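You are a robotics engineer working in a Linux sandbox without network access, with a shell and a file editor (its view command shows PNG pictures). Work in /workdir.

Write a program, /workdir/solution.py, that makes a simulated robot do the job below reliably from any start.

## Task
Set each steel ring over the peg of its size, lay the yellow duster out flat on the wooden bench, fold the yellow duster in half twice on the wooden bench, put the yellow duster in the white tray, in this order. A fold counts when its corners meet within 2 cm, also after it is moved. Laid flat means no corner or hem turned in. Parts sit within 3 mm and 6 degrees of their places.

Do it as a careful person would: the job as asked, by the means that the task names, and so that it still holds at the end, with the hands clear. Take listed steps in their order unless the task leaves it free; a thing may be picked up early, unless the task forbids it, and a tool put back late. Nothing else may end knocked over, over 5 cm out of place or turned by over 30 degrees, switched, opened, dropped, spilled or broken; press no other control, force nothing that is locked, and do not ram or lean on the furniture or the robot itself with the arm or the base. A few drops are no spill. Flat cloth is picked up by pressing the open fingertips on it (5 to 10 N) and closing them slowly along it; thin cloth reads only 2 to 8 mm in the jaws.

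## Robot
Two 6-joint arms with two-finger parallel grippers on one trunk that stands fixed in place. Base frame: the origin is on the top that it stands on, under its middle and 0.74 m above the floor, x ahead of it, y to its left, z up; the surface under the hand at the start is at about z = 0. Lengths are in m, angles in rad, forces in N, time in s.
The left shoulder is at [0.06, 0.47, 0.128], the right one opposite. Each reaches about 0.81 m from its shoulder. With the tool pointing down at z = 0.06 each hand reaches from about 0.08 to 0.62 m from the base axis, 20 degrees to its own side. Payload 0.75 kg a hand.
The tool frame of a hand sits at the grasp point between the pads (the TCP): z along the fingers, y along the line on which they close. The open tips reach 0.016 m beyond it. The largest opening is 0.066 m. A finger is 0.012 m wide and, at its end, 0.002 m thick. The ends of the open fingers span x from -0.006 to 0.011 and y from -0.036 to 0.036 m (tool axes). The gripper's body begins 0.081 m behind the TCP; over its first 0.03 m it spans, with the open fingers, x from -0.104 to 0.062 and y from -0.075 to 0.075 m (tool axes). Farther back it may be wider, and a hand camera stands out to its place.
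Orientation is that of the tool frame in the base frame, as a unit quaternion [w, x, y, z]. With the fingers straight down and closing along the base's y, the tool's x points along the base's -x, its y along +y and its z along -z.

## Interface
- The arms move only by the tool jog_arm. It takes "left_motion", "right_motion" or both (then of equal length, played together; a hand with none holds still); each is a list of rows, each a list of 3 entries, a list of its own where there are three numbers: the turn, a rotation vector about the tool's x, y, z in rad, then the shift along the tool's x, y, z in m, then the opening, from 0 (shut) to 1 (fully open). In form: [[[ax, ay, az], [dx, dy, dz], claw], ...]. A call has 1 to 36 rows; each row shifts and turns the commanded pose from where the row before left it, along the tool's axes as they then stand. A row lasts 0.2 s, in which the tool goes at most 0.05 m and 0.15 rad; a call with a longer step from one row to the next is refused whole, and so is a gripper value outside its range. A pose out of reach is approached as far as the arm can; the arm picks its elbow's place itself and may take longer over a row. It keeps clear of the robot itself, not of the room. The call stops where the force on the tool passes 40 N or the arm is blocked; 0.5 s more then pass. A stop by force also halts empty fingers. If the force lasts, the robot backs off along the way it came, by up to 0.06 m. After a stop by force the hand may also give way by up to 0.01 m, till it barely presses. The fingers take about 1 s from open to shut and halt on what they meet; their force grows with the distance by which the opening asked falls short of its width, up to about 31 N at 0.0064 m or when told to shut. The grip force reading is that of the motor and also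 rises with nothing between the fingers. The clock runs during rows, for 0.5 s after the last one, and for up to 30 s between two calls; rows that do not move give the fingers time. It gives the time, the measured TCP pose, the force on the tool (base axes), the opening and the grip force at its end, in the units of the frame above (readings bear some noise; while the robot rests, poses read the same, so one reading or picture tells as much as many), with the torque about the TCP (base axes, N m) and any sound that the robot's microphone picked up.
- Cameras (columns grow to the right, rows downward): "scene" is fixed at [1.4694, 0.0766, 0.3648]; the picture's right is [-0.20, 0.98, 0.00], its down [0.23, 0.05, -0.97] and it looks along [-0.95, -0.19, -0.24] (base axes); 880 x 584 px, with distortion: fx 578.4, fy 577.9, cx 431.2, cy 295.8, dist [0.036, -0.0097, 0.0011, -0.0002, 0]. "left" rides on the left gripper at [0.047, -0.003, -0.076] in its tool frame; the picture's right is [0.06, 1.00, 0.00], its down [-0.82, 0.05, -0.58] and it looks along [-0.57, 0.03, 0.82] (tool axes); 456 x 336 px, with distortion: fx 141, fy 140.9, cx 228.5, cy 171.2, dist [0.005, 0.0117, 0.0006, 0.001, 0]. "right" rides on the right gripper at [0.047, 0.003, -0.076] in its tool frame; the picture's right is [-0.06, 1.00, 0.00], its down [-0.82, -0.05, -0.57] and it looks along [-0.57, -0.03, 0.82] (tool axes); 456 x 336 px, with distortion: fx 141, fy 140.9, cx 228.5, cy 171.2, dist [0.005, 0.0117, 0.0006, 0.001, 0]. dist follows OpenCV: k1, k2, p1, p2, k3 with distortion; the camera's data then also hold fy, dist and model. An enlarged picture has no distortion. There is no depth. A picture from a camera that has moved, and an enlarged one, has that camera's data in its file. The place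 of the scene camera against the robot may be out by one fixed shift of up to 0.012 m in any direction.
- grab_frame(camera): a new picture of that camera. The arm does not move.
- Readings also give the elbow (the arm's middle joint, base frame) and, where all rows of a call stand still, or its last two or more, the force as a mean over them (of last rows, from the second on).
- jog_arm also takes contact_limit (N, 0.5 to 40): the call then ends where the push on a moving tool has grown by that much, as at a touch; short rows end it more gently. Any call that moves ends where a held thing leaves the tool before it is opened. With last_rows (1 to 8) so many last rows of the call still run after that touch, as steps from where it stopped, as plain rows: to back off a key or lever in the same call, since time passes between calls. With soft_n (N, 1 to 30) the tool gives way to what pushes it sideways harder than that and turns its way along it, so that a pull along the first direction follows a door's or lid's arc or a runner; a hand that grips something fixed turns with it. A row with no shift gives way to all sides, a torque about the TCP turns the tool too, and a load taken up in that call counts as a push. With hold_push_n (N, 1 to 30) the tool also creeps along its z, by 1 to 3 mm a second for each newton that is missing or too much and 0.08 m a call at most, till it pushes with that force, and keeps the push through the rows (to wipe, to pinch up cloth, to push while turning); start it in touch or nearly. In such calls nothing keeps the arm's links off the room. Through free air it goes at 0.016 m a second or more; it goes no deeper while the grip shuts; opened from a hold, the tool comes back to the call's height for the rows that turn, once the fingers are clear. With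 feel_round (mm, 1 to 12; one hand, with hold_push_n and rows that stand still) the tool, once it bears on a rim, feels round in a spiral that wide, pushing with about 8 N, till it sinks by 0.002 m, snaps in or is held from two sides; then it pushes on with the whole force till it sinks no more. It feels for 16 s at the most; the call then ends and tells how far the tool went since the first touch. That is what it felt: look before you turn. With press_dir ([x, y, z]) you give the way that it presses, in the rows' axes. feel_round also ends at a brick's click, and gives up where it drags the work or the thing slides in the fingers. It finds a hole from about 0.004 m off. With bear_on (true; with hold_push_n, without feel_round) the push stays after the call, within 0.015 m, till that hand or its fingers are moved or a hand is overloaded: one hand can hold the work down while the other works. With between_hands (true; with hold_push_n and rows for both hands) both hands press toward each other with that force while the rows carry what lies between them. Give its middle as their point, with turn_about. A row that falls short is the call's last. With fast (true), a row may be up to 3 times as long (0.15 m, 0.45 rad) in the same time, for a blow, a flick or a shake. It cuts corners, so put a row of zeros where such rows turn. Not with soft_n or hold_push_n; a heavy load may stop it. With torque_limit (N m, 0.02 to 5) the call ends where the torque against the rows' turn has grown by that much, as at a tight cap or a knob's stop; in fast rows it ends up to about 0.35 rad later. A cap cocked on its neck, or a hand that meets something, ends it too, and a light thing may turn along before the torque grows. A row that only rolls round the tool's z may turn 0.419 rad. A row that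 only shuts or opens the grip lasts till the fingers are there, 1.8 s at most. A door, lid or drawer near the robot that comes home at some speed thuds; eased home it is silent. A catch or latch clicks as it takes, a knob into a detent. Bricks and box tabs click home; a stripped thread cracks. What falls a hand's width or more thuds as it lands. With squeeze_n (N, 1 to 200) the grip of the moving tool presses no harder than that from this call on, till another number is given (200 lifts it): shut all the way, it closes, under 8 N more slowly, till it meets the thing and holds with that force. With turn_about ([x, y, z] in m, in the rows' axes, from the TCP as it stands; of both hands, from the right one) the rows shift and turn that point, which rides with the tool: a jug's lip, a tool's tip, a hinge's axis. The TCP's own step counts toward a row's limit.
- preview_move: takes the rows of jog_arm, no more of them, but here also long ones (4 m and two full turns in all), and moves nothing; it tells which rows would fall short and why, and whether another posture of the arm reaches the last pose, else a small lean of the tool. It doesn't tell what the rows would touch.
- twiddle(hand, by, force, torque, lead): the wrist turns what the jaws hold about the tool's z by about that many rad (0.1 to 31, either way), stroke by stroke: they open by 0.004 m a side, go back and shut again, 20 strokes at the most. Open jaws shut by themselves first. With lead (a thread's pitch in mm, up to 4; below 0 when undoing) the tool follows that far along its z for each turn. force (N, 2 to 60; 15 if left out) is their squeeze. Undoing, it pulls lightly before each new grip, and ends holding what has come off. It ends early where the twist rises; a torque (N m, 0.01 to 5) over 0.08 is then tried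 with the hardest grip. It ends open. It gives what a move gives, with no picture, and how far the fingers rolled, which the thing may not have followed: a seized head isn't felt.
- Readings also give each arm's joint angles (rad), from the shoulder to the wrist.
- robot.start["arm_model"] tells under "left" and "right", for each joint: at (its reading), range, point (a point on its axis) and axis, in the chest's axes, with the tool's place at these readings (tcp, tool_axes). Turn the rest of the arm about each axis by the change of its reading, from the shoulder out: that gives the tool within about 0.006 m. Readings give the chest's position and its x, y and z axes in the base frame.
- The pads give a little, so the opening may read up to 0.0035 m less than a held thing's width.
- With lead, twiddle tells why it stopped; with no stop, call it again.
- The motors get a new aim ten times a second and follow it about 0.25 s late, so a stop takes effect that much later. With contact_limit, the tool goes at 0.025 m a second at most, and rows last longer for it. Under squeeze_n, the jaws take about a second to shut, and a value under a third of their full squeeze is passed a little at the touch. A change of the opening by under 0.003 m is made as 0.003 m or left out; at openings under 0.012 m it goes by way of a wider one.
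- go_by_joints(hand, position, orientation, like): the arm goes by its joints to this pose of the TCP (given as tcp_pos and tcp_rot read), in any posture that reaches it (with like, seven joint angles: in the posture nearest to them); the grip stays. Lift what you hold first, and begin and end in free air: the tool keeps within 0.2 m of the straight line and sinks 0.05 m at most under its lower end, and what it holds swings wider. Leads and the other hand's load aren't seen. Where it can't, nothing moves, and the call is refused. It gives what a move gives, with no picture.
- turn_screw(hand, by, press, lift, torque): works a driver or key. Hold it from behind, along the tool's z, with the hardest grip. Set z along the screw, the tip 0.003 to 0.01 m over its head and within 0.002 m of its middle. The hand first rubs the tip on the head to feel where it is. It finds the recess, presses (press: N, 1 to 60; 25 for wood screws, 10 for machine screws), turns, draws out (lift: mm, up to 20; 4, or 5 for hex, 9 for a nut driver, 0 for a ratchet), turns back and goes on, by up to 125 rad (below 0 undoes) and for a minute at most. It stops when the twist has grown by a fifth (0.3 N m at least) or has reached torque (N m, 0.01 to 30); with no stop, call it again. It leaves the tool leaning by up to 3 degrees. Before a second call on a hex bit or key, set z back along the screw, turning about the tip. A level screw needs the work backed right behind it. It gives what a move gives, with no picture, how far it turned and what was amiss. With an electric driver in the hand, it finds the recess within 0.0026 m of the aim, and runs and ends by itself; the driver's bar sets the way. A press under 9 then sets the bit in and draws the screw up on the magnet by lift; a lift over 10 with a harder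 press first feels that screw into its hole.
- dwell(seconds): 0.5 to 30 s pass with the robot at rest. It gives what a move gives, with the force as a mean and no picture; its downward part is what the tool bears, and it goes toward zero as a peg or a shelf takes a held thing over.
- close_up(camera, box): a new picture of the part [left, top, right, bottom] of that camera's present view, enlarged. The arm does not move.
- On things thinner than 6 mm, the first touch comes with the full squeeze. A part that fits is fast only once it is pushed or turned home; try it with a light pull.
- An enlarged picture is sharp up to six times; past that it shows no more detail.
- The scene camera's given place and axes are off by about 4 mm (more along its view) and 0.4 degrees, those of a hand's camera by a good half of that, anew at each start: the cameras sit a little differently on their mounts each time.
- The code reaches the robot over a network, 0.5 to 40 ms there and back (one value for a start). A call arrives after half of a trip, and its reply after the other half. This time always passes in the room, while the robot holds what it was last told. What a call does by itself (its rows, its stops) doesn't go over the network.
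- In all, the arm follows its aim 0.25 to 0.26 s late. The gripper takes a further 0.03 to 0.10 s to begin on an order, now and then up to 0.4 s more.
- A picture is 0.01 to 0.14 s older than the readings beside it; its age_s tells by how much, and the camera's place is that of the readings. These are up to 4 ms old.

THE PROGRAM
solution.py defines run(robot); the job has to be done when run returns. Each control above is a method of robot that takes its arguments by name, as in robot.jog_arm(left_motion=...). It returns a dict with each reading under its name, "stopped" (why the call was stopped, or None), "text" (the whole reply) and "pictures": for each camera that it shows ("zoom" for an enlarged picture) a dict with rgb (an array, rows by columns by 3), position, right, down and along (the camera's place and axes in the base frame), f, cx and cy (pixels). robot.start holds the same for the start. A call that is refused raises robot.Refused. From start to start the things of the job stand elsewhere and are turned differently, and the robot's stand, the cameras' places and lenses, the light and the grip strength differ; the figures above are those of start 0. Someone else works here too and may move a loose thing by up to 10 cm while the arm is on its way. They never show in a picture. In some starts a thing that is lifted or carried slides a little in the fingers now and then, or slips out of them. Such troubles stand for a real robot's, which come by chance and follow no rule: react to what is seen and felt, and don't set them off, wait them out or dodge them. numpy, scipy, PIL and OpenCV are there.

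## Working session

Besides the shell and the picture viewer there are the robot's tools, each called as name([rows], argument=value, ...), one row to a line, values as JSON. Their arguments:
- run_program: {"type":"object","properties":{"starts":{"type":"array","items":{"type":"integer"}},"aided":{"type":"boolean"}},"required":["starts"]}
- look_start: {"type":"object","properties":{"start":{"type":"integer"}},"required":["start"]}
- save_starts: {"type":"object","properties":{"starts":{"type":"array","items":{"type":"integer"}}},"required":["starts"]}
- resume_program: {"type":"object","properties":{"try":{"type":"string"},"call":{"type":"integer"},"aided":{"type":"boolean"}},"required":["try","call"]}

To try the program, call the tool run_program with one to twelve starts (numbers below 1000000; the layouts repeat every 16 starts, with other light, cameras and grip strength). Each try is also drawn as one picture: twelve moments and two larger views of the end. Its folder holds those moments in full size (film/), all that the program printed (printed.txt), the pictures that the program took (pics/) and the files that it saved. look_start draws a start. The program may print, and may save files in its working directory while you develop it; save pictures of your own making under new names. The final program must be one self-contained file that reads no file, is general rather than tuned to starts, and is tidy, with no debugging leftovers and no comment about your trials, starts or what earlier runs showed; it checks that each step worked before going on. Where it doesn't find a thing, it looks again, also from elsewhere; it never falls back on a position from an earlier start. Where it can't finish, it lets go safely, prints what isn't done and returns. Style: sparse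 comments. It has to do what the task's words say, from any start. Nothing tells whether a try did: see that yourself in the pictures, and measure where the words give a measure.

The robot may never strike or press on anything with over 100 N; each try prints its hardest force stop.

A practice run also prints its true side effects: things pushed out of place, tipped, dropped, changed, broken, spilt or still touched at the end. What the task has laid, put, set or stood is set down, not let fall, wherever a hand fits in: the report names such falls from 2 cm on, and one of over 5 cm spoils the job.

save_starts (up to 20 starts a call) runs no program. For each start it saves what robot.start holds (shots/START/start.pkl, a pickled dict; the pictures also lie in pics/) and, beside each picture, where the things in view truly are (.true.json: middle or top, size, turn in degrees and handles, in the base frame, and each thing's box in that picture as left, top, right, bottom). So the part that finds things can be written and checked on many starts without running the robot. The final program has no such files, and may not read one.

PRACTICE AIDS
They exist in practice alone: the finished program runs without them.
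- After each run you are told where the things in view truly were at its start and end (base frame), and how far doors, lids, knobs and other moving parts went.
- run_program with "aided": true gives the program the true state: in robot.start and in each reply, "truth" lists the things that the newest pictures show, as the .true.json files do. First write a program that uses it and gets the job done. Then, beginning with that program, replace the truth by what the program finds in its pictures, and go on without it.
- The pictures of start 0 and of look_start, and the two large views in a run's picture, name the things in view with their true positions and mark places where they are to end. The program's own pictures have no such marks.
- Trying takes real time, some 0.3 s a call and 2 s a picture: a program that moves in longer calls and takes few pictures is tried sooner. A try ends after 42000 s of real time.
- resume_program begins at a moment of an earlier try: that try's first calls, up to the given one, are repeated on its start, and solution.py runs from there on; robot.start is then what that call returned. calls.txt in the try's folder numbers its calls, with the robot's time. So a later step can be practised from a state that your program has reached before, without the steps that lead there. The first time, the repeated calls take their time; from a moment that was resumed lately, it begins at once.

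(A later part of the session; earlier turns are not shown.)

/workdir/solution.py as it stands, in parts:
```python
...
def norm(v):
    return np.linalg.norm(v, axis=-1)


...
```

run_program(starts=[236,237,238,239,240,241,242,243,244,245,246,247])

```text
start 236: the program ran to its end; ended at 870 s after 612 calls; force stops 0; side effects: none; picture: runs/035_start236/film.png
truly, at the start (base frame, m): eight millimetre setting ring middle [0.429, -0.027, 0.007], turned -119.0 degrees; twelve millimetre setting ring middle [0.63, 0.045, 0.007], turned 92.0 degrees; sixteen millimetre setting ring middle [0.521, -0.179, 0.017], turned 81.0 degrees; twenty millimetre setting ring middle [0.585, -0.12, 0.017], turned -15.0 degrees; twenty-four millimetre setting ring middle [0.344, -0.142, 0.012], turned -121.0 degrees; thirty millimetre setting ring middle [0.672, -0.122, 0.017], turned 50.0 degrees; yellow duster middle [0.523, 0.072, 0.019], its own corners [[0.488, -0.007, 0.001], [0.443, 0.092, 0.001], [0.465, 0.134, 0.001], [0.634, 0.114, 0.001]], 26% lying open; wooden bench top [0.335, -0.05, 0.0], turned 90.0 degrees; white tray top [0.599, 0.338, 0.003], turned 82.0 degrees; blue t-shirt middle [0.338, -0.522, 0.044], its own corners (two of the hem, then the upper outer ends) [[0.33, -0.428, 0.003], [0.356, -0.532, 0.002], [0.209, -0.441, 0.012], [0.397, -0.453, 0.001]], the middle of its top edge [0.306, -0.632, 0.005], 12% lying open; duster tray middle [0.599, 0.338, 0.011], turned 82.0 degrees; ring stand middle [0.53, -0.3, 0.027], turned 90.0 degrees
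truly, at the end (base frame, m): eight millimetre setting ring middle [0.664, -0.3, 0.033], turned -164.0 degrees; twelve millimetre setting ring middle [0.623, -0.3, 0.033], turned 16.0 degrees; sixteen millimetre setting ring middle [0.578, -0.299, 0.033], turned 64.0 degrees; twenty millimetre setting ring middle [0.527, -0.3, 0.033], turned -26.0 degrees; twenty-four millimetre setting ring middle [0.472, -0.3, 0.033], turned -109.0 degrees; thirty millimetre setting ring middle [0.41, -0.3, 0.033], turned 46.0 degrees; yellow duster middle [0.612, 0.331, 0.008], its own corners [[0.551, 0.25, 0.013], [0.547, 0.258, 0.006], [0.546, 0.254, 0.005], [0.55, 0.263, 0.016]], 26% lying open; wooden bench top [0.335, -0.05, 0.0], turned 90.0 degrees; white tray top [0.599, 0.338, 0.003], turned 82.0 degrees; blue t-shirt middle [0.338, -0.522, 0.044], its own corners (two of the hem, then the upper outer ends) [[0.33, -0.428, 0.003], [0.356, -0.532, 0.002], [0.209, -0.441, 0.012], [0.397, -0.453, 0.001]], the middle of its top edge [0.306, -0.632, 0.005], 12% lying open; ring stand middle [0.53, -0.3, 0.027], turned 90.0 degrees; red kit board middle [0.53, -0.22, 0.008], turned 90.0 degrees; duster tray middle [0.599, 0.338, 0.011], turned 82.0 degrees
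Trying again: the duster slipped or an arm was held up
Trying again: no second corner shows
Trying again: the duster cannot be pinched there
The corners look 10 mm apart after the first fold.
The corners look 15 mm apart after the second fold.
The corners look 13 mm apart after the second fold.
The corners look 13 mm apart in the tray.
The job is done.

start 237: the program ran to its end; ended at 657 s after 496 calls; force stops 0; side effects: none; picture: runs/035_start237/film.png
truly, at the start (base frame, m): eight millimetre setting ring middle [0.417, 0.012, 0.007], turned 128.0 degrees; twelve millimetre setting ring middle [0.721, -0.246, 0.007], turned -90.0 degrees; sixteen millimetre setting ring middle [0.533, -0.176, 0.017], turned 77.0 degrees; twenty millimetre setting ring middle [0.494, -0.094, 0.014], turned -52.0 degrees; twenty-four millimetre setting ring middle [0.385, -0.172, 0.017], turned -84.0 degrees; thirty millimetre setting ring middle [0.698, -0.084, 0.012], turned 14.0 degrees; yellow duster middle [0.528, 0.116, 0.02], its own corners [[0.525, 0.03, 0.001], [0.444, 0.126, 0.007], [0.457, 0.183, 0.001], [0.647, 0.145, 0.001]], 28% lying open; wooden bench top [0.335, -0.05, 0.0], turned 90.0 degrees; white tray top [0.607, 0.392, 0.003], turned 93.0 degrees; blue t-shirt middle [0.338, -0.522, 0.044], its own corners (two of the hem, then the upper outer ends) [[0.33, -0.428, 0.003], [0.356, -0.532, 0.002], [0.209, -0.441, 0.012], [0.397, -0.453, 0.001]], the middle of its top edge [0.306, -0.632, 0.005], 12% lying open; duster tray middle [0.607, 0.392, 0.011], turned 93.0 degrees; plated test nut middle [0.41, 0.395, -0.183], turned 90.0 degrees; hardened washer middle [0.48, 0.39, -0.18], turned 90.0 degrees; plated test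 nut middle [0.34, 0.405, -0.183], turned 90.0 degrees; ring stand middle [0.53, -0.3, 0.027], turned 90.0 degrees; plated test nut middle [0.41, 0.46, -0.183], turned 90.0 degrees
truly, at the end (base frame, m): eight millimetre setting ring middle [0.664, -0.299, 0.033], turned 105.0 degrees; twelve millimetre setting ring middle [0.623, -0.299, 0.033], turned -72.0 degrees; sixteen millimetre setting ring middle [0.578, -0.299, 0.033], turned 64.0 degrees; twenty millimetre setting ring middle [0.527, -0.299, 0.033], turned -120.0 degrees; twenty-four millimetre setting ring middle [0.471, -0.299, 0.033], turned -103.0 degrees; thirty millimetre setting ring middle [0.41, -0.3, 0.033], turned 26.0 degrees; yellow duster middle [0.616, 0.393, 0.007], its own corners [[0.559, 0.309, 0.005], [0.558, 0.322, 0.016], [0.566, 0.307, 0.008], [0.558, 0.314, 0.011]], 25% lying open; wooden bench top [0.335, -0.05, 0.0], turned 90.0 degrees; white tray top [0.607, 0.392, 0.003], turned 93.0 degrees; blue t-shirt middle [0.338, -0.522, 0.044], its own corners (two of the hem, then the upper outer ends) [[0.33, -0.428, 0.003], [0.356, -0.532, 0.002], [0.209, -0.441, 0.012], [0.397, -0.453, 0.001]], the middle of its top edge [0.306, -0.632, 0.005], 12% lying open; ring stand middle [0.53, -0.299, 0.027], turned 90.0 degrees; red kit board middle [0.53, -0.22, 0.008], turned 90.0 degrees; duster tray middle [0.607, 0.392, 0.011], turned 93.0 degrees; plated test nut middle [0.34, 0.405, -0.183], turned 90.0 degrees; plated test nut middle [0.41, 0.395, -0.183], turned 90.0 degrees; polished mount middle [0.173, 0.38, -0.18], turned -69.0 degrees
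The corners look 10 mm apart after the first fold.
The corners look 12 mm apart after the second fold.
The corners look 15 mm apart after the second fold.
The corners look 17 mm apart in the tray.
The job is done.

start 238: the program ran to its end; ended at 1900 s after 1282 calls; force stops 0; side effects: none; picture: runs/035_start238/film.png
truly, at the start (base frame, m): eight millimetre setting ring middle [0.54, -0.145, 0.017], turned -155.0 degrees; twelve millimetre setting ring middle [0.642, -0.208, 0.017], turned -24.0 degrees; sixteen millimetre setting ring middle [0.498, -0.23, 0.017], turned 156.0 degrees; twenty millimetre setting ring middle [0.367, 0.023, 0.007], turned -55.0 degrees; twenty-four millimetre setting ring middle [0.35, -0.134, 0.013], turned 123.0 degrees; thirty millimetre setting ring middle [0.471, -0.135, 0.017], turned -32.0 degrees; yellow duster middle [0.528, 0.117, 0.017], its own corners [[0.508, 0.049, 0.002], [0.454, 0.151, 0.001], [0.464, 0.201, 0.001], [0.628, 0.136, 0.001]], 26% lying open; wooden bench top [0.335, -0.05, 0.0], turned 90.0 degrees; white tray top [0.59, 0.344, 0.003], turned 86.0 degrees; blue t-shirt middle [0.338, -0.522, 0.044], its own corners (two of the hem, then the upper outer ends) [[0.33, -0.428, 0.003], [0.356, -0.532, 0.002], [0.209, -0.441, 0.012], [0.397, -0.453, 0.001]], the middle of its top edge [0.306, -0.632, 0.005], 12% lying open; duster tray middle [0.59, 0.344, 0.011], turned 86.0 degrees; ring stand middle [0.53, -0.3, 0.027], turned 90.0 degrees
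truly, at the end (base frame, m): eight millimetre setting ring middle [0.663, -0.299, 0.033], turned -165.0 degrees; twelve millimetre setting ring middle [0.623, -0.299, 0.033], turned -29.0 degrees; sixteen millimetre setting ring middle [0.577, -0.299, 0.033], turned 151.0 degrees; twenty millimetre setting ring middle [0.527, -0.299, 0.033], turned -93.0 degrees; twenty-four millimetre setting ring middle [0.472, -0.298, 0.033], turned 141.0 degrees; thirty millimetre setting ring middle [0.41, -0.298, 0.033], turned -39.0 degrees; yellow duster middle [0.214, 0.074, 0.011], its own corners [[0.271, 0.058, 0.004], [0.16, 0.227, 0.02], [0.283, 0.018, 0.001], [0.152, -0.089, 0.009]], 37% lying open; wooden bench top [0.335, -0.05, 0.0], turned 90.0 degrees; white tray top [0.59, 0.344, 0.003], turned 86.0 degrees; blue t-shirt middle [0.338, -0.522, 0.044], its own corners (two of the hem, then the upper outer ends) [[0.33, -0.428, 0.003], [0.356, -0.532, 0.002], [0.209, -0.441, 0.012], [0.397, -0.453, 0.001]], the middle of its top edge [0.306, -0.632, 0.005], 12% lying open; ring stand middle [0.53, -0.299, 0.027], turned 90.0 degrees; red kit board middle [0.53, -0.22, 0.008], turned 90.0 degrees; duster tray middle [0.59, 0.344, 0.011], turned 86.0 degrees; hardened washer middle [0.48, 0.325, -0.18], turned 90.0 degrees; hardened washer middle [0.48, 0.39, -0.18], turned 90.0 degrees
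Trying again: the 16 mm ring slipped out
The corners look 12 mm apart after the first fold.
The corners look 4 mm apart after the second fold.
The corners look 61 mm apart after the second fold.
Trying again: no second corner shows
The corners look 12 mm apart after the first fold.
The corners look 3 mm apart after the second fold.
The corners look 3 mm apart after the second fold.
The corners look 27 mm apart in the tray.
The corners look 14 mm apart after the first fold.
The corners look 61 mm apart after the second fold.
Trying again: no second corner shows
Not done: the duster does not lie folded in the tray

start 239: the program ran to its end; ended at 644 s after 495 calls; force stops 1, the hardest at 40 N; side effects: none; picture: runs/035_start239/film.png
truly, at the start (base frame, m): eight millimetre setting ring middle [0.391, 0.006, 0.007], turned 153.0 degrees; twelve millimetre setting ring middle [0.468, -0.186, 0.017], turned 3.0 degrees; sixteen millimetre setting ring middle [0.551, -0.22, 0.017], turned 150.0 degrees; twenty millimetre setting ring middle [0.669, 0.032, 0.007], turned 9.0 degrees; twenty-four millimetre setting ring middle [0.332, -0.129, 0.007], turned -159.0 degrees; thirty millimetre setting ring middle [0.677, -0.144, 0.017], turned 74.0 degrees; yellow duster middle [0.527, 0.134, 0.019], its own corners [[0.506, 0.065, 0.001], [0.448, 0.158, 0.001], [0.458, 0.189, 0.003], [0.602, 0.148, 0.001]], 25% lying open; wooden bench top [0.335, -0.05, 0.0], turned 90.0 degrees; white tray top [0.6, 0.351, 0.003], turned 84.0 degrees; blue t-shirt middle [0.338, -0.522, 0.044], its own corners (two of the hem, then the upper outer ends) [[0.33, -0.428, 0.003], [0.356, -0.532, 0.002], [0.209, -0.441, 0.012], [0.397, -0.453,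 0.001]], the middle of its top edge [0.306, -0.632, 0.005], 12% lying open; duster tray middle [0.6, 0.351, 0.011], turned 84.0 degrees; ring stand middle [0.53, -0.3, 0.027], turned 90.0 degrees
truly, at the end (base frame, m): eight millimetre setting ring middle [0.663, -0.3, 0.033], turned 106.0 degrees; twelve millimetre setting ring middle [0.622, -0.301, 0.033], turned -23.0 degrees; sixteen millimetre setting ring middle [0.577, -0.301, 0.033], turned 150.0 degrees; twenty millimetre setting ring middle [0.526, -0.301, 0.033], turned -2.0 degrees; twenty-four millimetre setting ring middle [0.471, -0.301, 0.033], turned 179.0 degrees; thirty millimetre setting ring middle [0.409, -0.301, 0.033], turned 69.0 degrees; yellow duster middle [0.587, 0.369, 0.007], its own corners [[0.499, 0.321, 0.005], [0.499, 0.322, 0.005], [0.5, 0.319, 0.009], [0.501, 0.326, 0.006]], 26% lying open; wooden bench top [0.335, -0.05, 0.0], turned 90.0 degrees; white tray top [0.6, 0.351, 0.003], turned 84.0 degrees; blue t-shirt middle [0.338, -0.522, 0.044], its own corners (two of the hem, then the upper outer ends) [[0.33, -0.428, 0.003], [0.356, -0.532, 0.002], [0.209, -0.441, 0.012], [0.397, -0.453, 0.001]], the middle of its top edge [0.306, -0.632, 0.005], 12% lying open; ring stand middle [0.529, -0.301, 0.027], turned 90.0 degrees; red kit board middle [0.53, -0.22, 0.008], turned 90.0 degrees; duster tray middle [0.6, 0.351, 0.011], turned 84.0 degrees
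Trying again: the 20 mm ring was not gripped well
Trying again: the 20 mm ring is out of reach
The corners look 4 mm apart after the first fold.
The corners look 8 mm apart after the second fold.
The corners look 8 mm apart after the second fold.
The corners look 5 mm apart in the tray.
The job is done.

start 240: the program ran to its end; ended at 932 s after 676 calls; force stops 0; side effects: none; picture: runs/035_start240/film.png
truly, at the start (base frame, m): eight millimetre setting ring middle [0.262, -0.141, 0.007], turned -117.0 degrees; twelve millimetre setting ring middle [0.474, -0.058, 0.007], turned 151.0 degrees; sixteen millimetre setting ring middle [0.505, -0.175, 0.017], turned 74.0 degrees; twenty millimetre setting ring middle [0.585, 0.052, 0.007], turned -152.0 degrees; twenty-four millimetre setting ring middle [0.37, -0.119, 0.017], turned 113.0 degrees; thirty millimetre setting ring middle [0.652, -0.19, 0.017], turned 75.0 degrees; yellow duster middle [0.49, 0.114, 0.019], its own corners [[0.46, 0.045, 0.001], [0.412, 0.153, 0.001], [0.454, 0.189, 0.001], [0.581, 0.144, 0.001]], 23% lying open; wooden bench top [0.335, -0.05, 0.0], turned 90.0 degrees; white tray top [0.584, 0.359, 0.003], turned 91.0 degrees; red kit board middle [0.53, -0.22, 0.008], turned 90.0 degrees; duster tray middle [0.584, 0.359, 0.011], turned 91.0 degrees; ring stand middle [0.53, -0.3, 0.027], turned 90.0 degrees
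truly, at the end (base frame, m): eight millimetre setting ring middle [0.664, -0.3, 0.033], turned -164.0 degrees; twelve millimetre setting ring middle [0.623, -0.3, 0.033], turned 115.0 degrees; sixteen millimetre setting ring middle [0.578, -0.299, 0.033], turned 61.0 degrees; twenty millimetre setting ring middle [0.528, -0.299, 0.033], turned 133.0 degrees; twenty-four millimetre setting ring middle [0.472, -0.299, 0.033], turned 85.0 degrees; thirty millimetre setting ring middle [0.411, -0.3, 0.033], turned 76.0 degrees; yellow duster middle [0.597, 0.357, 0.008], its own corners [[0.542, 0.269, 0.005], [0.544, 0.286, 0.014], [0.548, 0.272, 0.006], [0.54, 0.272, 0.005]], 26% lying open; wooden bench top [0.335, -0.05, 0.0], turned 90.0 degrees; white tray top [0.584, 0.359, 0.003], turned 91.0 degrees; blue t-shirt middle [0.338, -0.522, 0.044], its own corners (two of the hem, then the upper outer ends) [[0.33, -0.428, 0.003], [0.356, -0.532, 0.002], [0.209, -0.441, 0.012], [0.397, -0.453, 0.001]], the middle of its top edge [0.306, -0.632, 0.005], 12% lying open; ring stand middle [0.53, -0.3, 0.027], turned 90.0 degrees; red kit board middle [0.53, -0.22, 0.008], turned 90.0 degrees; duster tray middle [0.584, 0.359, 0.011], turned 91.0 degrees
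Trying again: no second corner shows
The corners look 23 mm apart after the first fold.
The corners look 25 mm apart after the first fold.
The corners look 8 mm apart after the first fold.
The corners look 12 mm apart after the second fold.
The corners look 13 mm apart after the second fold.
The corners look 18 mm apart in the tray.
The job is done.

start 241: the program ran to its end; ended at 1494 s after 1058 calls; force stops 0; side effects: none; picture: runs/035_start241/film.png
truly, at the start (base frame, m): eight millimetre setting ring middle [0.706, -0.071, 0.007], turned -20.0 degrees; twelve millimetre setting ring middle [0.714, -0.162, 0.007], turned 120.0 degrees; sixteen millimetre setting ring middle [0.546, -0.191, 0.017], turned -34.0 degrees; twenty millimetre setting ring middle [0.369, -0.235, 0.017], turned 174.0 degrees; twenty-four millimetre setting ring middle [0.433, -0.091, 0.013], turned -27.0 degrees; thirty millimetre setting ring middle [0.617, -0.052, 0.007], turned -29.0 degrees; yellow duster middle [0.513, 0.066, 0.019], its own corners [[0.511, -0.01, 0.002], [0.43, 0.081, 0.004], [0.46, 0.119, 0.001], [0.616, 0.117, 0.001]], 27% lying open; wooden bench top [0.335, -0.05, 0.0], turned 90.0 degrees; white tray top [0.585, 0.37, 0.003], turned 90.0 degrees; blue t-shirt middle [0.338, -0.522, 0.044], its own corners (two of the hem, then the upper outer ends) [[0.33, -0.428, 0.003], [0.356, -0.532, 0.002], [0.209, -0.441, 0.012], [0.397, -0.453, 0.001]], the middle of its top edge [0.306, -0.632, 0.005], 12% lying open; ring stand middle [0.53, -0.3, 0.027], turned 90.0 degrees
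truly, at the end (base frame, m): eight millimetre setting ring middle [0.663, -0.3, 0.033], turned -30.0 degrees; twelve millimetre setting ring middle [0.317, -0.126, 0.015], turned 12.0 degrees; sixteen millimetre setting ring middle [0.577, -0.299, 0.033], turned -45.0 degrees; twenty millimetre setting ring middle [0.527, -0.299, 0.033], turned 147.0 degrees; twenty-four millimetre setting ring middle [0.472, -0.299, 0.033], turned -93.0 degrees; thirty millimetre setting ring middle [0.41, -0.299, 0.033], turned -38.0 degrees; yellow duster middle [0.585, 0.384, 0.007], its own corners [[0.512, 0.315, 0.005], [0.511, 0.319, 0.005], [0.512, 0.317, 0.01], [0.512, 0.314, 0.005]], 26% lying open; wooden bench top [0.335, -0.05, 0.0], turned 90.0 degrees; white tray top [0.585, 0.37, 0.003], turned 90.0 degrees; blue t-shirt middle [0.338, -0.522, 0.044], its own corners (two of the hem, then the upper outer ends) [[0.33, -0.428, 0.003], [0.356, -0.532, 0.002], [0.209, -0.441, 0.012], [0.397, -0.453, 0.001]], the middle of its top edge [0.306, -0.632, 0.005], 12% lying open; ring stand middle [0.53, -0.3, 0.027], turned 90.0 degrees; red kit board middle [0.53, -0.22, 0.008], turned 90.0 degrees; duster tray middle [0.585, 0.37, 0.011], turned 90.0 degrees
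Trying again: the 12 mm ring slipped out
Trying again: the 8 mm ring slipped out
Trying again: the 12 mm ring is not where it was
Trying again: the 12 mm ring is not where it was
Trying again: the stand or the rings are not to be seen
Trying again: the stand or the rings are not to be seen
Trying again: the stand or the rings are not to be seen
Trying again: the stand or the rings are not to be seen
Trying again: the stand or the rings are not to be seen
Trying again: the stand or the rings are not to be seen
Trying again: the stand or the rings are not to be seen
Trying again: the stand or the rings are not to be seen
Trying again: the stand or the rings are not to be seen
The corners look 8 mm apart after the first fold.
The corners look 7 mm apart after the second fold.
The corners look 7 mm apart after the second fold.
The corners look 4 mm apart in the tray.
Not done: the 12 mm ring is not on its peg

start 242: the program ran to its end; ended at 643 s after 473 calls; force stops 0; side effects: none; picture: runs/035_start242/film.png
truly, at the start (base frame, m): eight millimetre setting ring middle [0.318, -0.146, 0.007], turned 92.0 degrees; twelve millimetre setting ring middle [0.398, -0.037, 0.007], turned 13.0 degrees; sixteen millimetre setting ring middle [0.528, -0.225, 0.017], turned 167.0 degrees; twenty millimetre setting ring middle [0.564, 0.032, 0.007], turned -179.0 degrees; twenty-four millimetre setting ring middle [0.322, -0.228, 0.007], turned 113.0 degrees; thirty millimetre setting ring middle [0.643, -0.116, 0.017], turned 28.0 degrees; yellow duster middle [0.515, 0.15, 0.019], its own corners [[0.504, 0.07, 0.001], [0.43, 0.158, 0.001], [0.437, 0.196, 0.002], [0.581, 0.164, 0.001]], 26% lying open; wooden bench top [0.335, -0.05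, 0.0], turned 90.0 degrees; white tray top [0.601, 0.35, 0.003], turned 88.0 degrees; red kit board middle [0.53, -0.22, 0.008], turned 90.0 degrees; duster tray middle [0.601, 0.35, 0.011], turned 88.0 degrees; ring stand middle [0.53, -0.3, 0.027], turned 90.0 degrees; beige kit board middle [0.395, 0.17, -0.189], turned 90.0 degrees
truly, at the end (base frame, m): eight millimetre setting ring middle [0.664, -0.3, 0.033], turned 61.0 degrees; twelve millimetre setting ring middle [0.624, -0.3, 0.033], turned -26.0 degrees; sixteen millimetre setting ring middle [0.578, -0.299, 0.033], turned 154.0 degrees; twenty millimetre setting ring middle [0.527, -0.3, 0.033], turned 155.0 degrees; twenty-four millimetre setting ring middle [0.472, -0.299, 0.033], turned 93.0 degrees; thirty millimetre setting ring middle [0.411, -0.299, 0.033], turned 25.0 degrees; yellow duster middle [0.599, 0.36, 0.007], its own corners [[0.538, 0.283, 0.01], [0.537, 0.282, 0.011], [0.539, 0.284, 0.014], [0.536, 0.286, 0.009]], 26% lying open; wooden bench top [0.335, -0.05, 0.0], turned 90.0 degrees; white tray top [0.601, 0.35, 0.003], turned 88.0 degrees; blue t-shirt middle [0.338, -0.522, 0.044], its own corners (two of the hem, then the upper outer ends) [[0.33, -0.428, 0.003], [0.356, -0.532, 0.002], [0.209, -0.441, 0.012], [0.397, -0.453, 0.001]], the middle of its top edge [0.306, -0.632, 0.005], 12% lying open; ring stand middle [0.53, -0.3, 0.027], turned 90.0 degrees; red kit board middle [0.53, -0.22, 0.008], turned 90.0 degrees; duster tray middle [0.601, 0.35, 0.011], turned 88.0 degrees
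Trying again: no second corner shows
The corners look 9 mm apart after the first fold.
The corners look 15 mm apart after the second fold.
The corners look 15 mm apart after the second fold.
The corners look 5 mm apart in the tray.
The job is done.

start 243: the program ran to its end; ended at 548 s after 426 calls; force stops 0; side effects: none; picture: runs/035_start243/film.png
truly, at the start (base frame, m): eight millimetre setting ring middle [0.412, -0.162, 0.017], turned -168.0 degrees; twelve millimetre setting ring middle [0.309, -0.157, 0.007], turned -54.0 degrees; sixteen millimetre setting ring middle [0.501, -0.196, 0.017], turned 138.0 degrees; twenty millimetre setting ring middle [0.386, -0.215, 0.017], turned 16.0 degrees; twenty-four millimetre setting ring middle [0.61, -0.133, 0.017], turned -127.0 degrees; thirty millimetre setting ring middle [0.486, -0.066, 0.007], turned -170.0 degrees; yellow duster middle [0.55, 0.092, 0.018], its own corners [[0.541, 0.021, 0.001], [0.464, 0.101, 0.013], [0.48, 0.149, 0.008], [0.614, 0.119, 0.001]], 26% lying open; wooden bench top [0.335, -0.05, 0.0], turned 90.0 degrees; white tray top [0.603, 0.338, 0.003], turned 88.0 degrees; blue t-shirt middle [0.338, -0.522, 0.044], its own corners (two of the hem, then the upper outer ends) [[0.33, -0.428, 0.003], [0.356, -0.532, 0.002], [0.209, -0.441, 0.012], [0.397, -0.453, 0.001]], the middle of its top edge [0.306, -0.632, 0.005], 12% lying open; duster tray middle [0.603, 0.338, 0.011], turned 88.0 degrees; ring stand middle [0.53, -0.3, 0.027], turned 90.0 degrees
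truly, at the end (base frame, m): eight millimetre setting ring middle [0.664, -0.3, 0.033], turned 163.0 degrees; twelve millimetre setting ring middle [0.623, -0.3, 0.033], turned -75.0 degrees; sixteen millimetre setting ring middle [0.578, -0.3, 0.033], turned 110.0 degrees; twenty millimetre setting ring middle [0.527, -0.299, 0.033], turned -2.0 degrees; twenty-four millimetre setting ring middle [0.472, -0.299, 0.033], turned -132.0 degrees; thirty millimetre setting ring middle [0.411, -0.299, 0.033], turned 172.0 degrees; yellow duster middle [0.603, 0.357, 0.008], its own corners [[0.543, 0.274, 0.011], [0.54, 0.287, 0.011], [0.545, 0.278, 0.005], [0.543, 0.279, 0.005]], 25% lying open; wooden bench top [0.335, -0.05, 0.0], turned 90.0 degrees; white tray top [0.603, 0.338, 0.003], turned 88.0 degrees; blue t-shirt middle [0.338, -0.522, 0.044], its own corners (two of the hem, then the upper outer ends) [[0.33, -0.428, 0.003], [0.356, -0.532, 0.002], [0.209, -0.441, 0.012], [0.397, -0.453, 0.001]], the middle of its top edge [0.306, -0.632, 0.005], 12% lying open; ring stand middle [0.53, -0.3, 0.027], turned 90.0 degrees; red kit board middle [0.53, -0.22, 0.008], turned 90.0 degrees; duster tray middle [0.603, 0.338, 0.011], turned 88.0 degrees
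The corners look 8 mm apart after the first fold.
The corners look 13 mm apart after the second fold.
The corners look 12 mm apart after the second fold.
The corners look 14 mm apart in the tray.
The job is done.

start 244: the program ran to its end; ended at 893 s after 658 calls; force stops 0; side effects: none; picture: runs/035_start244/film.png
truly, at the start (base frame, m): eight millimetre setting ring middle [0.284, -0.189, 0.007], turned 145.0 degrees; twelve millimetre setting ring middle [0.633, -0.164, 0.017], turned 148.0 degrees; sixteen millimetre setting ring middle [0.533, -0.197, 0.017], turned -2.0 degrees; twenty millimetre setting ring middle [0.242, -0.123, 0.007], turned -78.0 degrees; twenty-four millimetre setting ring middle [0.486, -0.087, 0.013], turned 134.0 degrees; thirty millimetre setting ring middle [0.67, -0.088, 0.013], turned -87.0 degrees; yellow duster middle [0.544, 0.089, 0.016], its own corners [[0.541, 0.022, 0.002], [0.463, 0.101, 0.012], [0.469, 0.167, 0.001], [0.638, 0.136, 0.001]], 29% lying open; wooden bench top [0.335, -0.05, 0.0], turned 90.0 degrees; white tray top [0.597, 0.349, 0.003], turned 88.0 degrees; blue t-shirt middle [0.338, -0.522, 0.044], its own corners (two of the hem, then the upper outer ends) [[0.33, -0.428, 0.003], [0.356, -0.532, 0.002], [0.209, -0.441, 0.012], [0.397, -0.453, 0.001]], the middle of its top edge [0.306, -0.632, 0.005], 12% lying open; ring stand middle [0.53, -0.3, 0.027], turned 90.0 degrees; duster tray middle [0.597, 0.349, 0.011], turned 88.0 degrees
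truly, at the end (base frame, m): eight millimetre setting ring middle [0.664, -0.299, 0.033], turned 108.0 degrees; twelve millimetre setting ring middle [0.623, -0.3, 0.033], turned 150.0 degrees; sixteen millimetre setting ring middle [0.577, -0.299, 0.033], turned -22.0 degrees; twenty millimetre setting ring middle [0.527, -0.3, 0.033], turned -116.0 degrees; twenty-four millimetre setting ring middle [0.471, -0.301, 0.033], turned 63.0 degrees; thirty millimetre setting ring middle [0.41, -0.3, 0.033], turned -116.0 degrees; yellow duster middle [0.592, 0.363, 0.007], its own corners [[0.513, 0.307, 0.009], [0.511, 0.309, 0.009], [0.511, 0.307, 0.013], [0.509, 0.307, 0.013]], 26% lying open; wooden bench top [0.335, -0.05, 0.0], turned 90.0 degrees; white tray top [0.597, 0.349, 0.003], turned 88.0 degrees; blue t-shirt middle [0.338, -0.522, 0.044], its own corners (two of the hem, then the upper outer ends) [[0.33, -0.428, 0.003], [0.356, -0.532, 0.002], [0.209, -0.441, 0.012], [0.397, -0.453, 0.001]], the middle of its top edge [0.306, -0.632, 0.005], 12% lying open; ring stand middle [0.529, -0.3, 0.027], turned 90.0 degrees; red kit board middle [0.529, -0.22, 0.008], turned 90.0 degrees; duster tray middle [0.597, 0.349, 0.011], turned 88.0 degrees
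Trying again: the 16 mm ring is not where it was
The corners look 12 mm apart after the first fold.
The corners look 5 mm apart after the second fold.
The corners look 4 mm apart after the second fold.
The corners look 3 mm apart in the tray.
The job is done.

start 245: the program ran to its end; ended at 791 s after 584 calls; force stops 0; side effects: none; picture: runs/035_start245/film.png
truly, at the start (base frame, m): eight millimetre setting ring middle [0.354, -0.206, 0.012], turned -87.0 degrees; twelve millimetre setting ring middle [0.697, -0.095, 0.013], turned -168.0 degrees; sixteen millimetre setting ring middle [0.492, -0.226, 0.017], turned -1.0 degrees; twenty millimetre setting ring middle [0.432, -0.047, 0.007], turned 108.0 degrees; twenty-four millimetre setting ring middle [0.424, -0.149, 0.017], turned -120.0 degrees; thirty millimetre setting ring middle [0.626, -0.216, 0.017], turned -20.0 degrees; yellow duster middle [0.566, 0.126, 0.018], its own corners [[0.563, 0.046, 0.001], [0.479, 0.121, 0.001], [0.493, 0.181, 0.001], [0.649, 0.192, 0.001]], 28% lying open; wooden bench top [0.335, -0.05, 0.0], turned 90.0 degrees; white tray top [0.591, 0.347, 0.003], turned 87.0 degrees; blue t-shirt middle [0.338, -0.522, 0.044], its own corners (two of the hem, then the upper outer ends) [[0.33, -0.428, 0.003], [0.356, -0.532, 0.002], [0.209, -0.441, 0.012], [0.397, -0.453, 0.001]], the middle of its top edge [0.306, -0.632, 0.005], 12% lying open; duster tray middle [0.591, 0.347, 0.011], turned 87.0 degrees
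truly, at the end (base frame, m): eight millimetre setting ring middle [0.664, -0.3, 0.033], turned -70.0 degrees; twelve millimetre setting ring middle [0.623, -0.3, 0.033], turned 179.0 degrees; sixteen millimetre setting ring middle [0.578, -0.299, 0.033], turned -13.0 degrees; twenty millimetre setting ring middle [0.527, -0.3, 0.033], turned 69.0 degrees; twenty-four millimetre setting ring middle [0.473, -0.299, 0.033], turned -139.0 degrees; thirty millimetre setting ring middle [0.411, -0.3, 0.033], turned -19.0 degrees; yellow duster middle [0.586, 0.369, 0.007], its own corners [[0.509, 0.307, 0.006], [0.509, 0.312, 0.014], [0.508, 0.31, 0.016], [0.507, 0.308, 0.005]], 26% lying open; wooden bench top [0.335, -0.05, 0.0], turned 90.0 degrees; white tray top [0.591, 0.347, 0.003], turned 87.0 degrees; blue t-shirt middle [0.338, -0.522, 0.044], its own corners (two of the hem, then the upper outer ends) [[0.33, -0.428, 0.003], [0.356, -0.532, 0.002], [0.209, -0.441, 0.012], [0.397, -0.453, 0.001]], the middle of its top edge [0.306, -0.632, 0.005], 12% lying open; ring stand middle [0.53, -0.3, 0.027], turned 90.0 degrees; red kit board middle [0.53, -0.22, 0.008], turned 90.0 degrees; duster tray middle [0.591, 0.347, 0.011], turned 87.0 degrees
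Trying again: no second corner shows
The corners look 7 mm apart after the first fold.
The corners look 13 mm apart after the second fold.
The corners look 13 mm apart after the second fold.
The corners look 3 mm apart in the tray.
The job is done.

start 246: the program ran to its end; ended at 1112 s after 812 calls; force stops 0; side effects: none; picture: runs/035_start246/film.png
truly, at the start (base frame, m): eight millimetre setting ring middle [0.467, -0.078, 0.007], turned -161.0 degrees; twelve millimetre setting ring middle [0.404, -0.193, 0.017], turned 119.0 degrees; sixteen millimetre setting ring middle [0.515, -0.215, 0.017], turned -84.0 degrees; twenty millimetre setting ring middle [0.323, -0.266, 0.007], turned -115.0 degrees; twenty-four millimetre setting ring middle [0.355, -0.115, 0.014], turned -1.0 degrees; thirty millimetre setting ring middle [0.676, -0.068, 0.007], turned 132.0 degrees; yellow duster middle [0.585, 0.099, 0.018], its own corners [[0.582, 0.039, 0.001], [0.505, 0.114, 0.023], [0.518, 0.163, 0.001], [0.648, 0.106, 0.003]], 23% lying open; wooden bench top [0.335, -0.05, 0.0], turned 90.0 degrees; white tray top [0.593, 0.353, 0.003], turned 89.0 degrees; red kit board middle [0.53, -0.22, 0.008], turned 90.0 degrees; duster tray middle [0.593, 0.353, 0.011], turned 89.0 degrees; ring stand middle [0.53, -0.3, 0.027], turned 90.0 degrees
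truly, at the end (base frame, m): eight millimetre setting ring middle [0.664, -0.3, 0.033], turned 153.0 degrees; twelve millimetre setting ring middle [0.623, -0.3, 0.033], turned 103.0 degrees; sixteen millimetre setting ring middle [0.578, -0.3, 0.033], turned -95.0 degrees; twenty millimetre setting ring middle [0.527, -0.299, 0.033], turned -125.0 degrees; twenty-four millimetre setting ring middle [0.472, -0.3, 0.033], turned 21.0 degrees; thirty millimetre setting ring middle [0.411, -0.299, 0.033], turned 114.0 degrees; yellow duster middle [0.579, 0.377, 0.008], its own corners [[0.502, 0.314, 0.005], [0.503, 0.325, 0.01], [0.501, 0.311, 0.012], [0.5, 0.318, 0.01]], 26% lying open; wooden bench top [0.335, -0.05, 0.0], turned 90.0 degrees; white tray top [0.593, 0.353, 0.003], turned 89.0 degrees; blue t-shirt middle [0.338, -0.522, 0.044], its own corners (two of the hem, then the upper outer ends) [[0.33, -0.428, 0.003], [0.356, -0.532, 0.002], [0.209, -0.441, 0.012], [0.397, -0.453, 0.001]], the middle of its top edge [0.306, -0.632, 0.005], 12% lying open; ring stand middle [0.53, -0.3, 0.027], turned 90.0 degrees; red kit board middle [0.53, -0.22, 0.008], turned 90.0 degrees; duster tray middle [0.593, 0.353, 0.011], turned 89.0 degrees
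Trying again: the 24 mm ring was not gripped well
Trying again: the 20 mm ring is not where it was
The corners look 26 mm apart after the first fold.
The corners look 25 mm apart after the first fold.
The corners look 24 mm apart after the first fold.
The corners look 14 mm apart after the first fold.
The corners look 14 mm apart after the second fold.
The corners look 14 mm apart after the second fold.
The corners look 18 mm apart in the tray.
The job is done.

start 247: the program ran to its end; ended at 1309 s after 882 calls; force stops 0; side effects: none; picture: runs/035_start247/film.png
truly, at the start (base frame, m): eight millimetre setting ring middle [0.464, -0.198, 0.017], turned -150.0 degrees; twelve millimetre setting ring middle [0.688, -0.231, 0.017], turned -68.0 degrees; sixteen millimetre setting ring middle [0.542, -0.191, 0.017], turned -29.0 degrees; twenty millimetre setting ring middle [0.38, -0.135, 0.017], turned -128.0 degrees; twenty-four millimetre setting ring middle [0.466, -0.077, 0.007], turned 33.0 degrees; thirty millimetre setting ring middle [0.664, -0.139, 0.017], turned -76.0 degrees; yellow duster middle [0.492, 0.07, 0.018], its own corners [[0.483, -0.016, 0.001], [0.403, 0.088, 0.002], [0.43, 0.113, 0.012], [0.552, 0.102, 0.003]], 24% lying open; wooden bench top [0.335, -0.05, 0.0], turned 90.0 degrees; white tray top [0.593, 0.354, 0.003], turned 88.0 degrees; blue t-shirt middle [0.338, -0.522, 0.044], its own corners (two of the hem, then the upper outer ends) [[0.33, -0.428, 0.003], [0.356, -0.532, 0.002], [0.209, -0.441, 0.012], [0.397, -0.453, 0.001]], the middle of its top edge [0.306, -0.632, 0.005], 12% lying open; duster tray middle [0.593, 0.354, 0.011], turned 88.0 degrees; bolt jig middle [0.465, 0.17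, -0.177], turned 90.0 degrees; beige kit board middle [0.395, 0.17, -0.189], turned 90.0 degrees; ring stand middle [0.53, -0.3, 0.027], turned 90.0 degrees
truly, at the end (base frame, m): eight millimetre setting ring middle [0.663, -0.301, 0.033], turned -166.0 degrees; twelve millimetre setting ring middle [0.623, -0.301, 0.033], turned -74.0 degrees; sixteen millimetre setting ring middle [0.577, -0.301, 0.033], turned -39.0 degrees; twenty millimetre setting ring middle [0.527, -0.3, 0.033], turned -156.0 degrees; twenty-four millimetre setting ring middle [0.471, -0.3, 0.033], turned -9.0 degrees; thirty millimetre setting ring middle [0.41, -0.3, 0.033], turned -80.0 degrees; yellow duster middle [0.588, 0.374, 0.007], its own corners [[0.504, 0.325, 0.01], [0.503, 0.319, 0.011], [0.505, 0.319, 0.006], [0.505, 0.322, 0.005]], 26% lying open; wooden bench top [0.335, -0.05, 0.0], turned 90.0 degrees; white tray top [0.593, 0.354, 0.003], turned 88.0 degrees; blue t-shirt middle [0.338, -0.522, 0.044], its own corners (two of the hem, then the upper outer ends) [[0.33, -0.428, 0.003], [0.356, -0.532, 0.002], [0.209, -0.441, 0.012], [0.397, -0.453, 0.001]], the middle of its top edge [0.306, -0.632, 0.005], 12% lying open; ring stand middle [0.529, -0.301, 0.027], turned 90.0 degrees; red kit board middle [0.53, -0.22, 0.008], turned 90.0 degrees; duster tray middle [0.593, 0.354, 0.011], turned 88.0 degrees
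The corners look 16 mm apart after the first fold.
The corners look 17 mm apart after the second fold.
Trying again: no second corner shows
The corners look 14 mm apart after the first fold.
The corners look 60 mm apart after the second fold.
The corners look 6 mm apart after the first fold.
The corners look 8 mm apart after the second fold.
The corners look 8 mm apart after the second fold.
The corners look 7 mm apart in the tray.
The job is done.
```

```bash
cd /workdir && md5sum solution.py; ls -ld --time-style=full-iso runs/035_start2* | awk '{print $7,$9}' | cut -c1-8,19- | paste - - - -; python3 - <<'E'
import numpy as np
C={236:[[0.551,0.25,0.013],[0.547,0.258,0.006],[0.546,0.254,0.005],[0.55,0.263,0.016]],237:[[0.559,0.309,0.005],[0.558,0.322,0.016],[0.566,0.307,0.008],[0.558,0.314,0.011]],239:[[0.499,0.321,0.005],[0.499,0.322,0.005],[0.5,0.319,0.009],[0.501,0.326,0.006]],240:[[0.542,0.269,0.005],[0.544,0.286,0.014],[0.548,0.272,0.006],[0.54,0.272,0.005]],241:[[0.512,0.315,0.005],[0.511,0.319,0.005],[0.512,0.317,0.01],[0.512,0.314,0.005]],242:[[0.538,0.283,0.01],[0.537,0.282,0.011],[0.539,0.284,0.014],[0.536,0.286,0.009]],243:[[0.543,0.274,0.011],[0.54,0.287,0.011],[0.545,0.278,0.005],[0.543,0.279,0.005]],244:[[0.513,0.307,0.009],[0.511,0.309,0.009],[0.511,0.307,0.013],[0.509,0.307,0.013]],245:[[0.509,0.307,0.006],[0.509,0.312,0.014],[0.508,0.31,0.016],[0.507,0.308,0.005]],246:[[0.502,0.314,0.005],[0.503,0.325,0.01],[0.501,0.311,0.012],[0.5,0.318,0.01]],247:[[0.504,0.325,0.01],[0.503,0.319,0.011],[0.505,0.319,0.006],[0.505,0.322,0.005]]}
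print({k:round(1000*np.linalg.norm(np.array(v)[:,None]-np.array(v),axis=2).max(),1) for k,v in C.items()})
E
```

```text
7c3841e9ca4ee1a9ea4963941c5c4e63  solution.py
13:05:25 runs/035_start236	12:30:29 runs/035_start237	15:30:48 runs/035_start238	12:28:33 runs/035_start239
13:01:40 runs/035_start240	13:08:36 runs/035_start241	12:33:25 runs/035_start242	12:26:28 runs/035_start243
12:50:26 runs/035_start244	12:39:02 runs/035_start245	13:11:44 runs/035_start246	14:04:08 runs/035_start247
{236: np.float64(14.8), 237: np.float64(18.8), 239: np.float64(7.7), 240: np.float64(19.3), 241: np.float64(5.8), 242: np.float64(6.2), 243: np.float64(13.3), 244: np.float64(5.7), 245: np.float64(11.2), 246: np.float64(14.3), 247: np.float64(7.3)}
```

```bash
cd /workdir && md5sum solution.py && grep -n "REAL_TIME\|ROBOT_TIME" solution.py && ls runs | tail -14 && ls runs/035_start241 runs/035_start238 | head -40
```

```text
7c3841e9ca4ee1a9ea4963941c5c4e63  solution.py
15:ROBOT_TIME, REAL_TIME = 4500.0, 14700.0
233:        return min(ROBOT_TIME, REAL_TIME / pace) - self.time
034_start234
034_start235
035_start236
035_start237
035_start238
035_start239
035_start240
035_start241
035_start242
035_start243
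035_start244
035_start245
035_start246
035_start247
runs/035_start238:
calls.txt
film
film.png
pics
printed.txt
solution.py

runs/035_start241:
calls.txt
film
film.png
pics
printed.txt
solution.py
```

```bash
cd /workdir && cat runs/035_start241/printed.txt | head -60; echo ------; cat runs/035_start238/printed.txt | head -80; sed -n 222,240p solution.py; wc -l solution.py
```

```text
Trying again: the 12 mm ring slipped out
Trying again: the 8 mm ring slipped out
Trying again: the 12 mm ring is not where it was
Trying again: the 12 mm ring is not where it was
Trying again: the stand or the rings are not to be seen
Trying again: the stand or the rings are not to be seen
Trying again: the stand or the rings are not to be seen
Trying again: the stand or the rings are not to be seen
Trying again: the stand or the rings are not to be seen
Trying again: the stand or the rings are not to be seen
Trying again: the stand or the rings are not to be seen
Trying again: the stand or the rings are not to be seen
Trying again: the stand or the rings are not to be seen
The corners look 8 mm apart after the first fold.
The corners look 7 mm apart after the second fold.
The corners look 7 mm apart after the second fold.
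The corners look 4 mm apart in the tray.
Not done: the 12 mm ring is not on its peg
------
Trying again: the 16 mm ring slipped out
The corners look 12 mm apart after the first fold.
The corners look 4 mm apart after the second fold.
The corners look 61 mm apart after the second fold.
Trying again: no second corner shows
The corners look 12 mm apart after the first fold.
The corners look 3 mm apart after the second fold.
The corners look 3 mm apart after the second fold.
The corners look 27 mm apart in the tray.
The corners look 14 mm apart after the first fold.
The corners look 61 mm apart after the second fold.
Trying again: no second corner shows
Not done: the duster does not lie folded in the tray
        self.robot = robot
        self.left = Hand("left", robot.start)
        self.right = Hand("right", robot.start)
        self.hands = (self.left, self.right)
        self.stopped = False
        self.time = robot.start["time"]
        self.began = time.time()

    def time_left(self):
        """Seconds on the robot's clock that fit into the real time allowed, at the pace at which it has run so far."""
        pace = (time.time() - self.began + 1.0) / (self.time + 1.0)
        return min(ROBOT_TIME, REAL_TIME / pace) - self.time

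    def other(self, hand):
        return self.right if hand is self.left else self.left

    def note(self, reply):
        self.time = reply["time"]
        for hand in self.hands:
1956 solution.py
```

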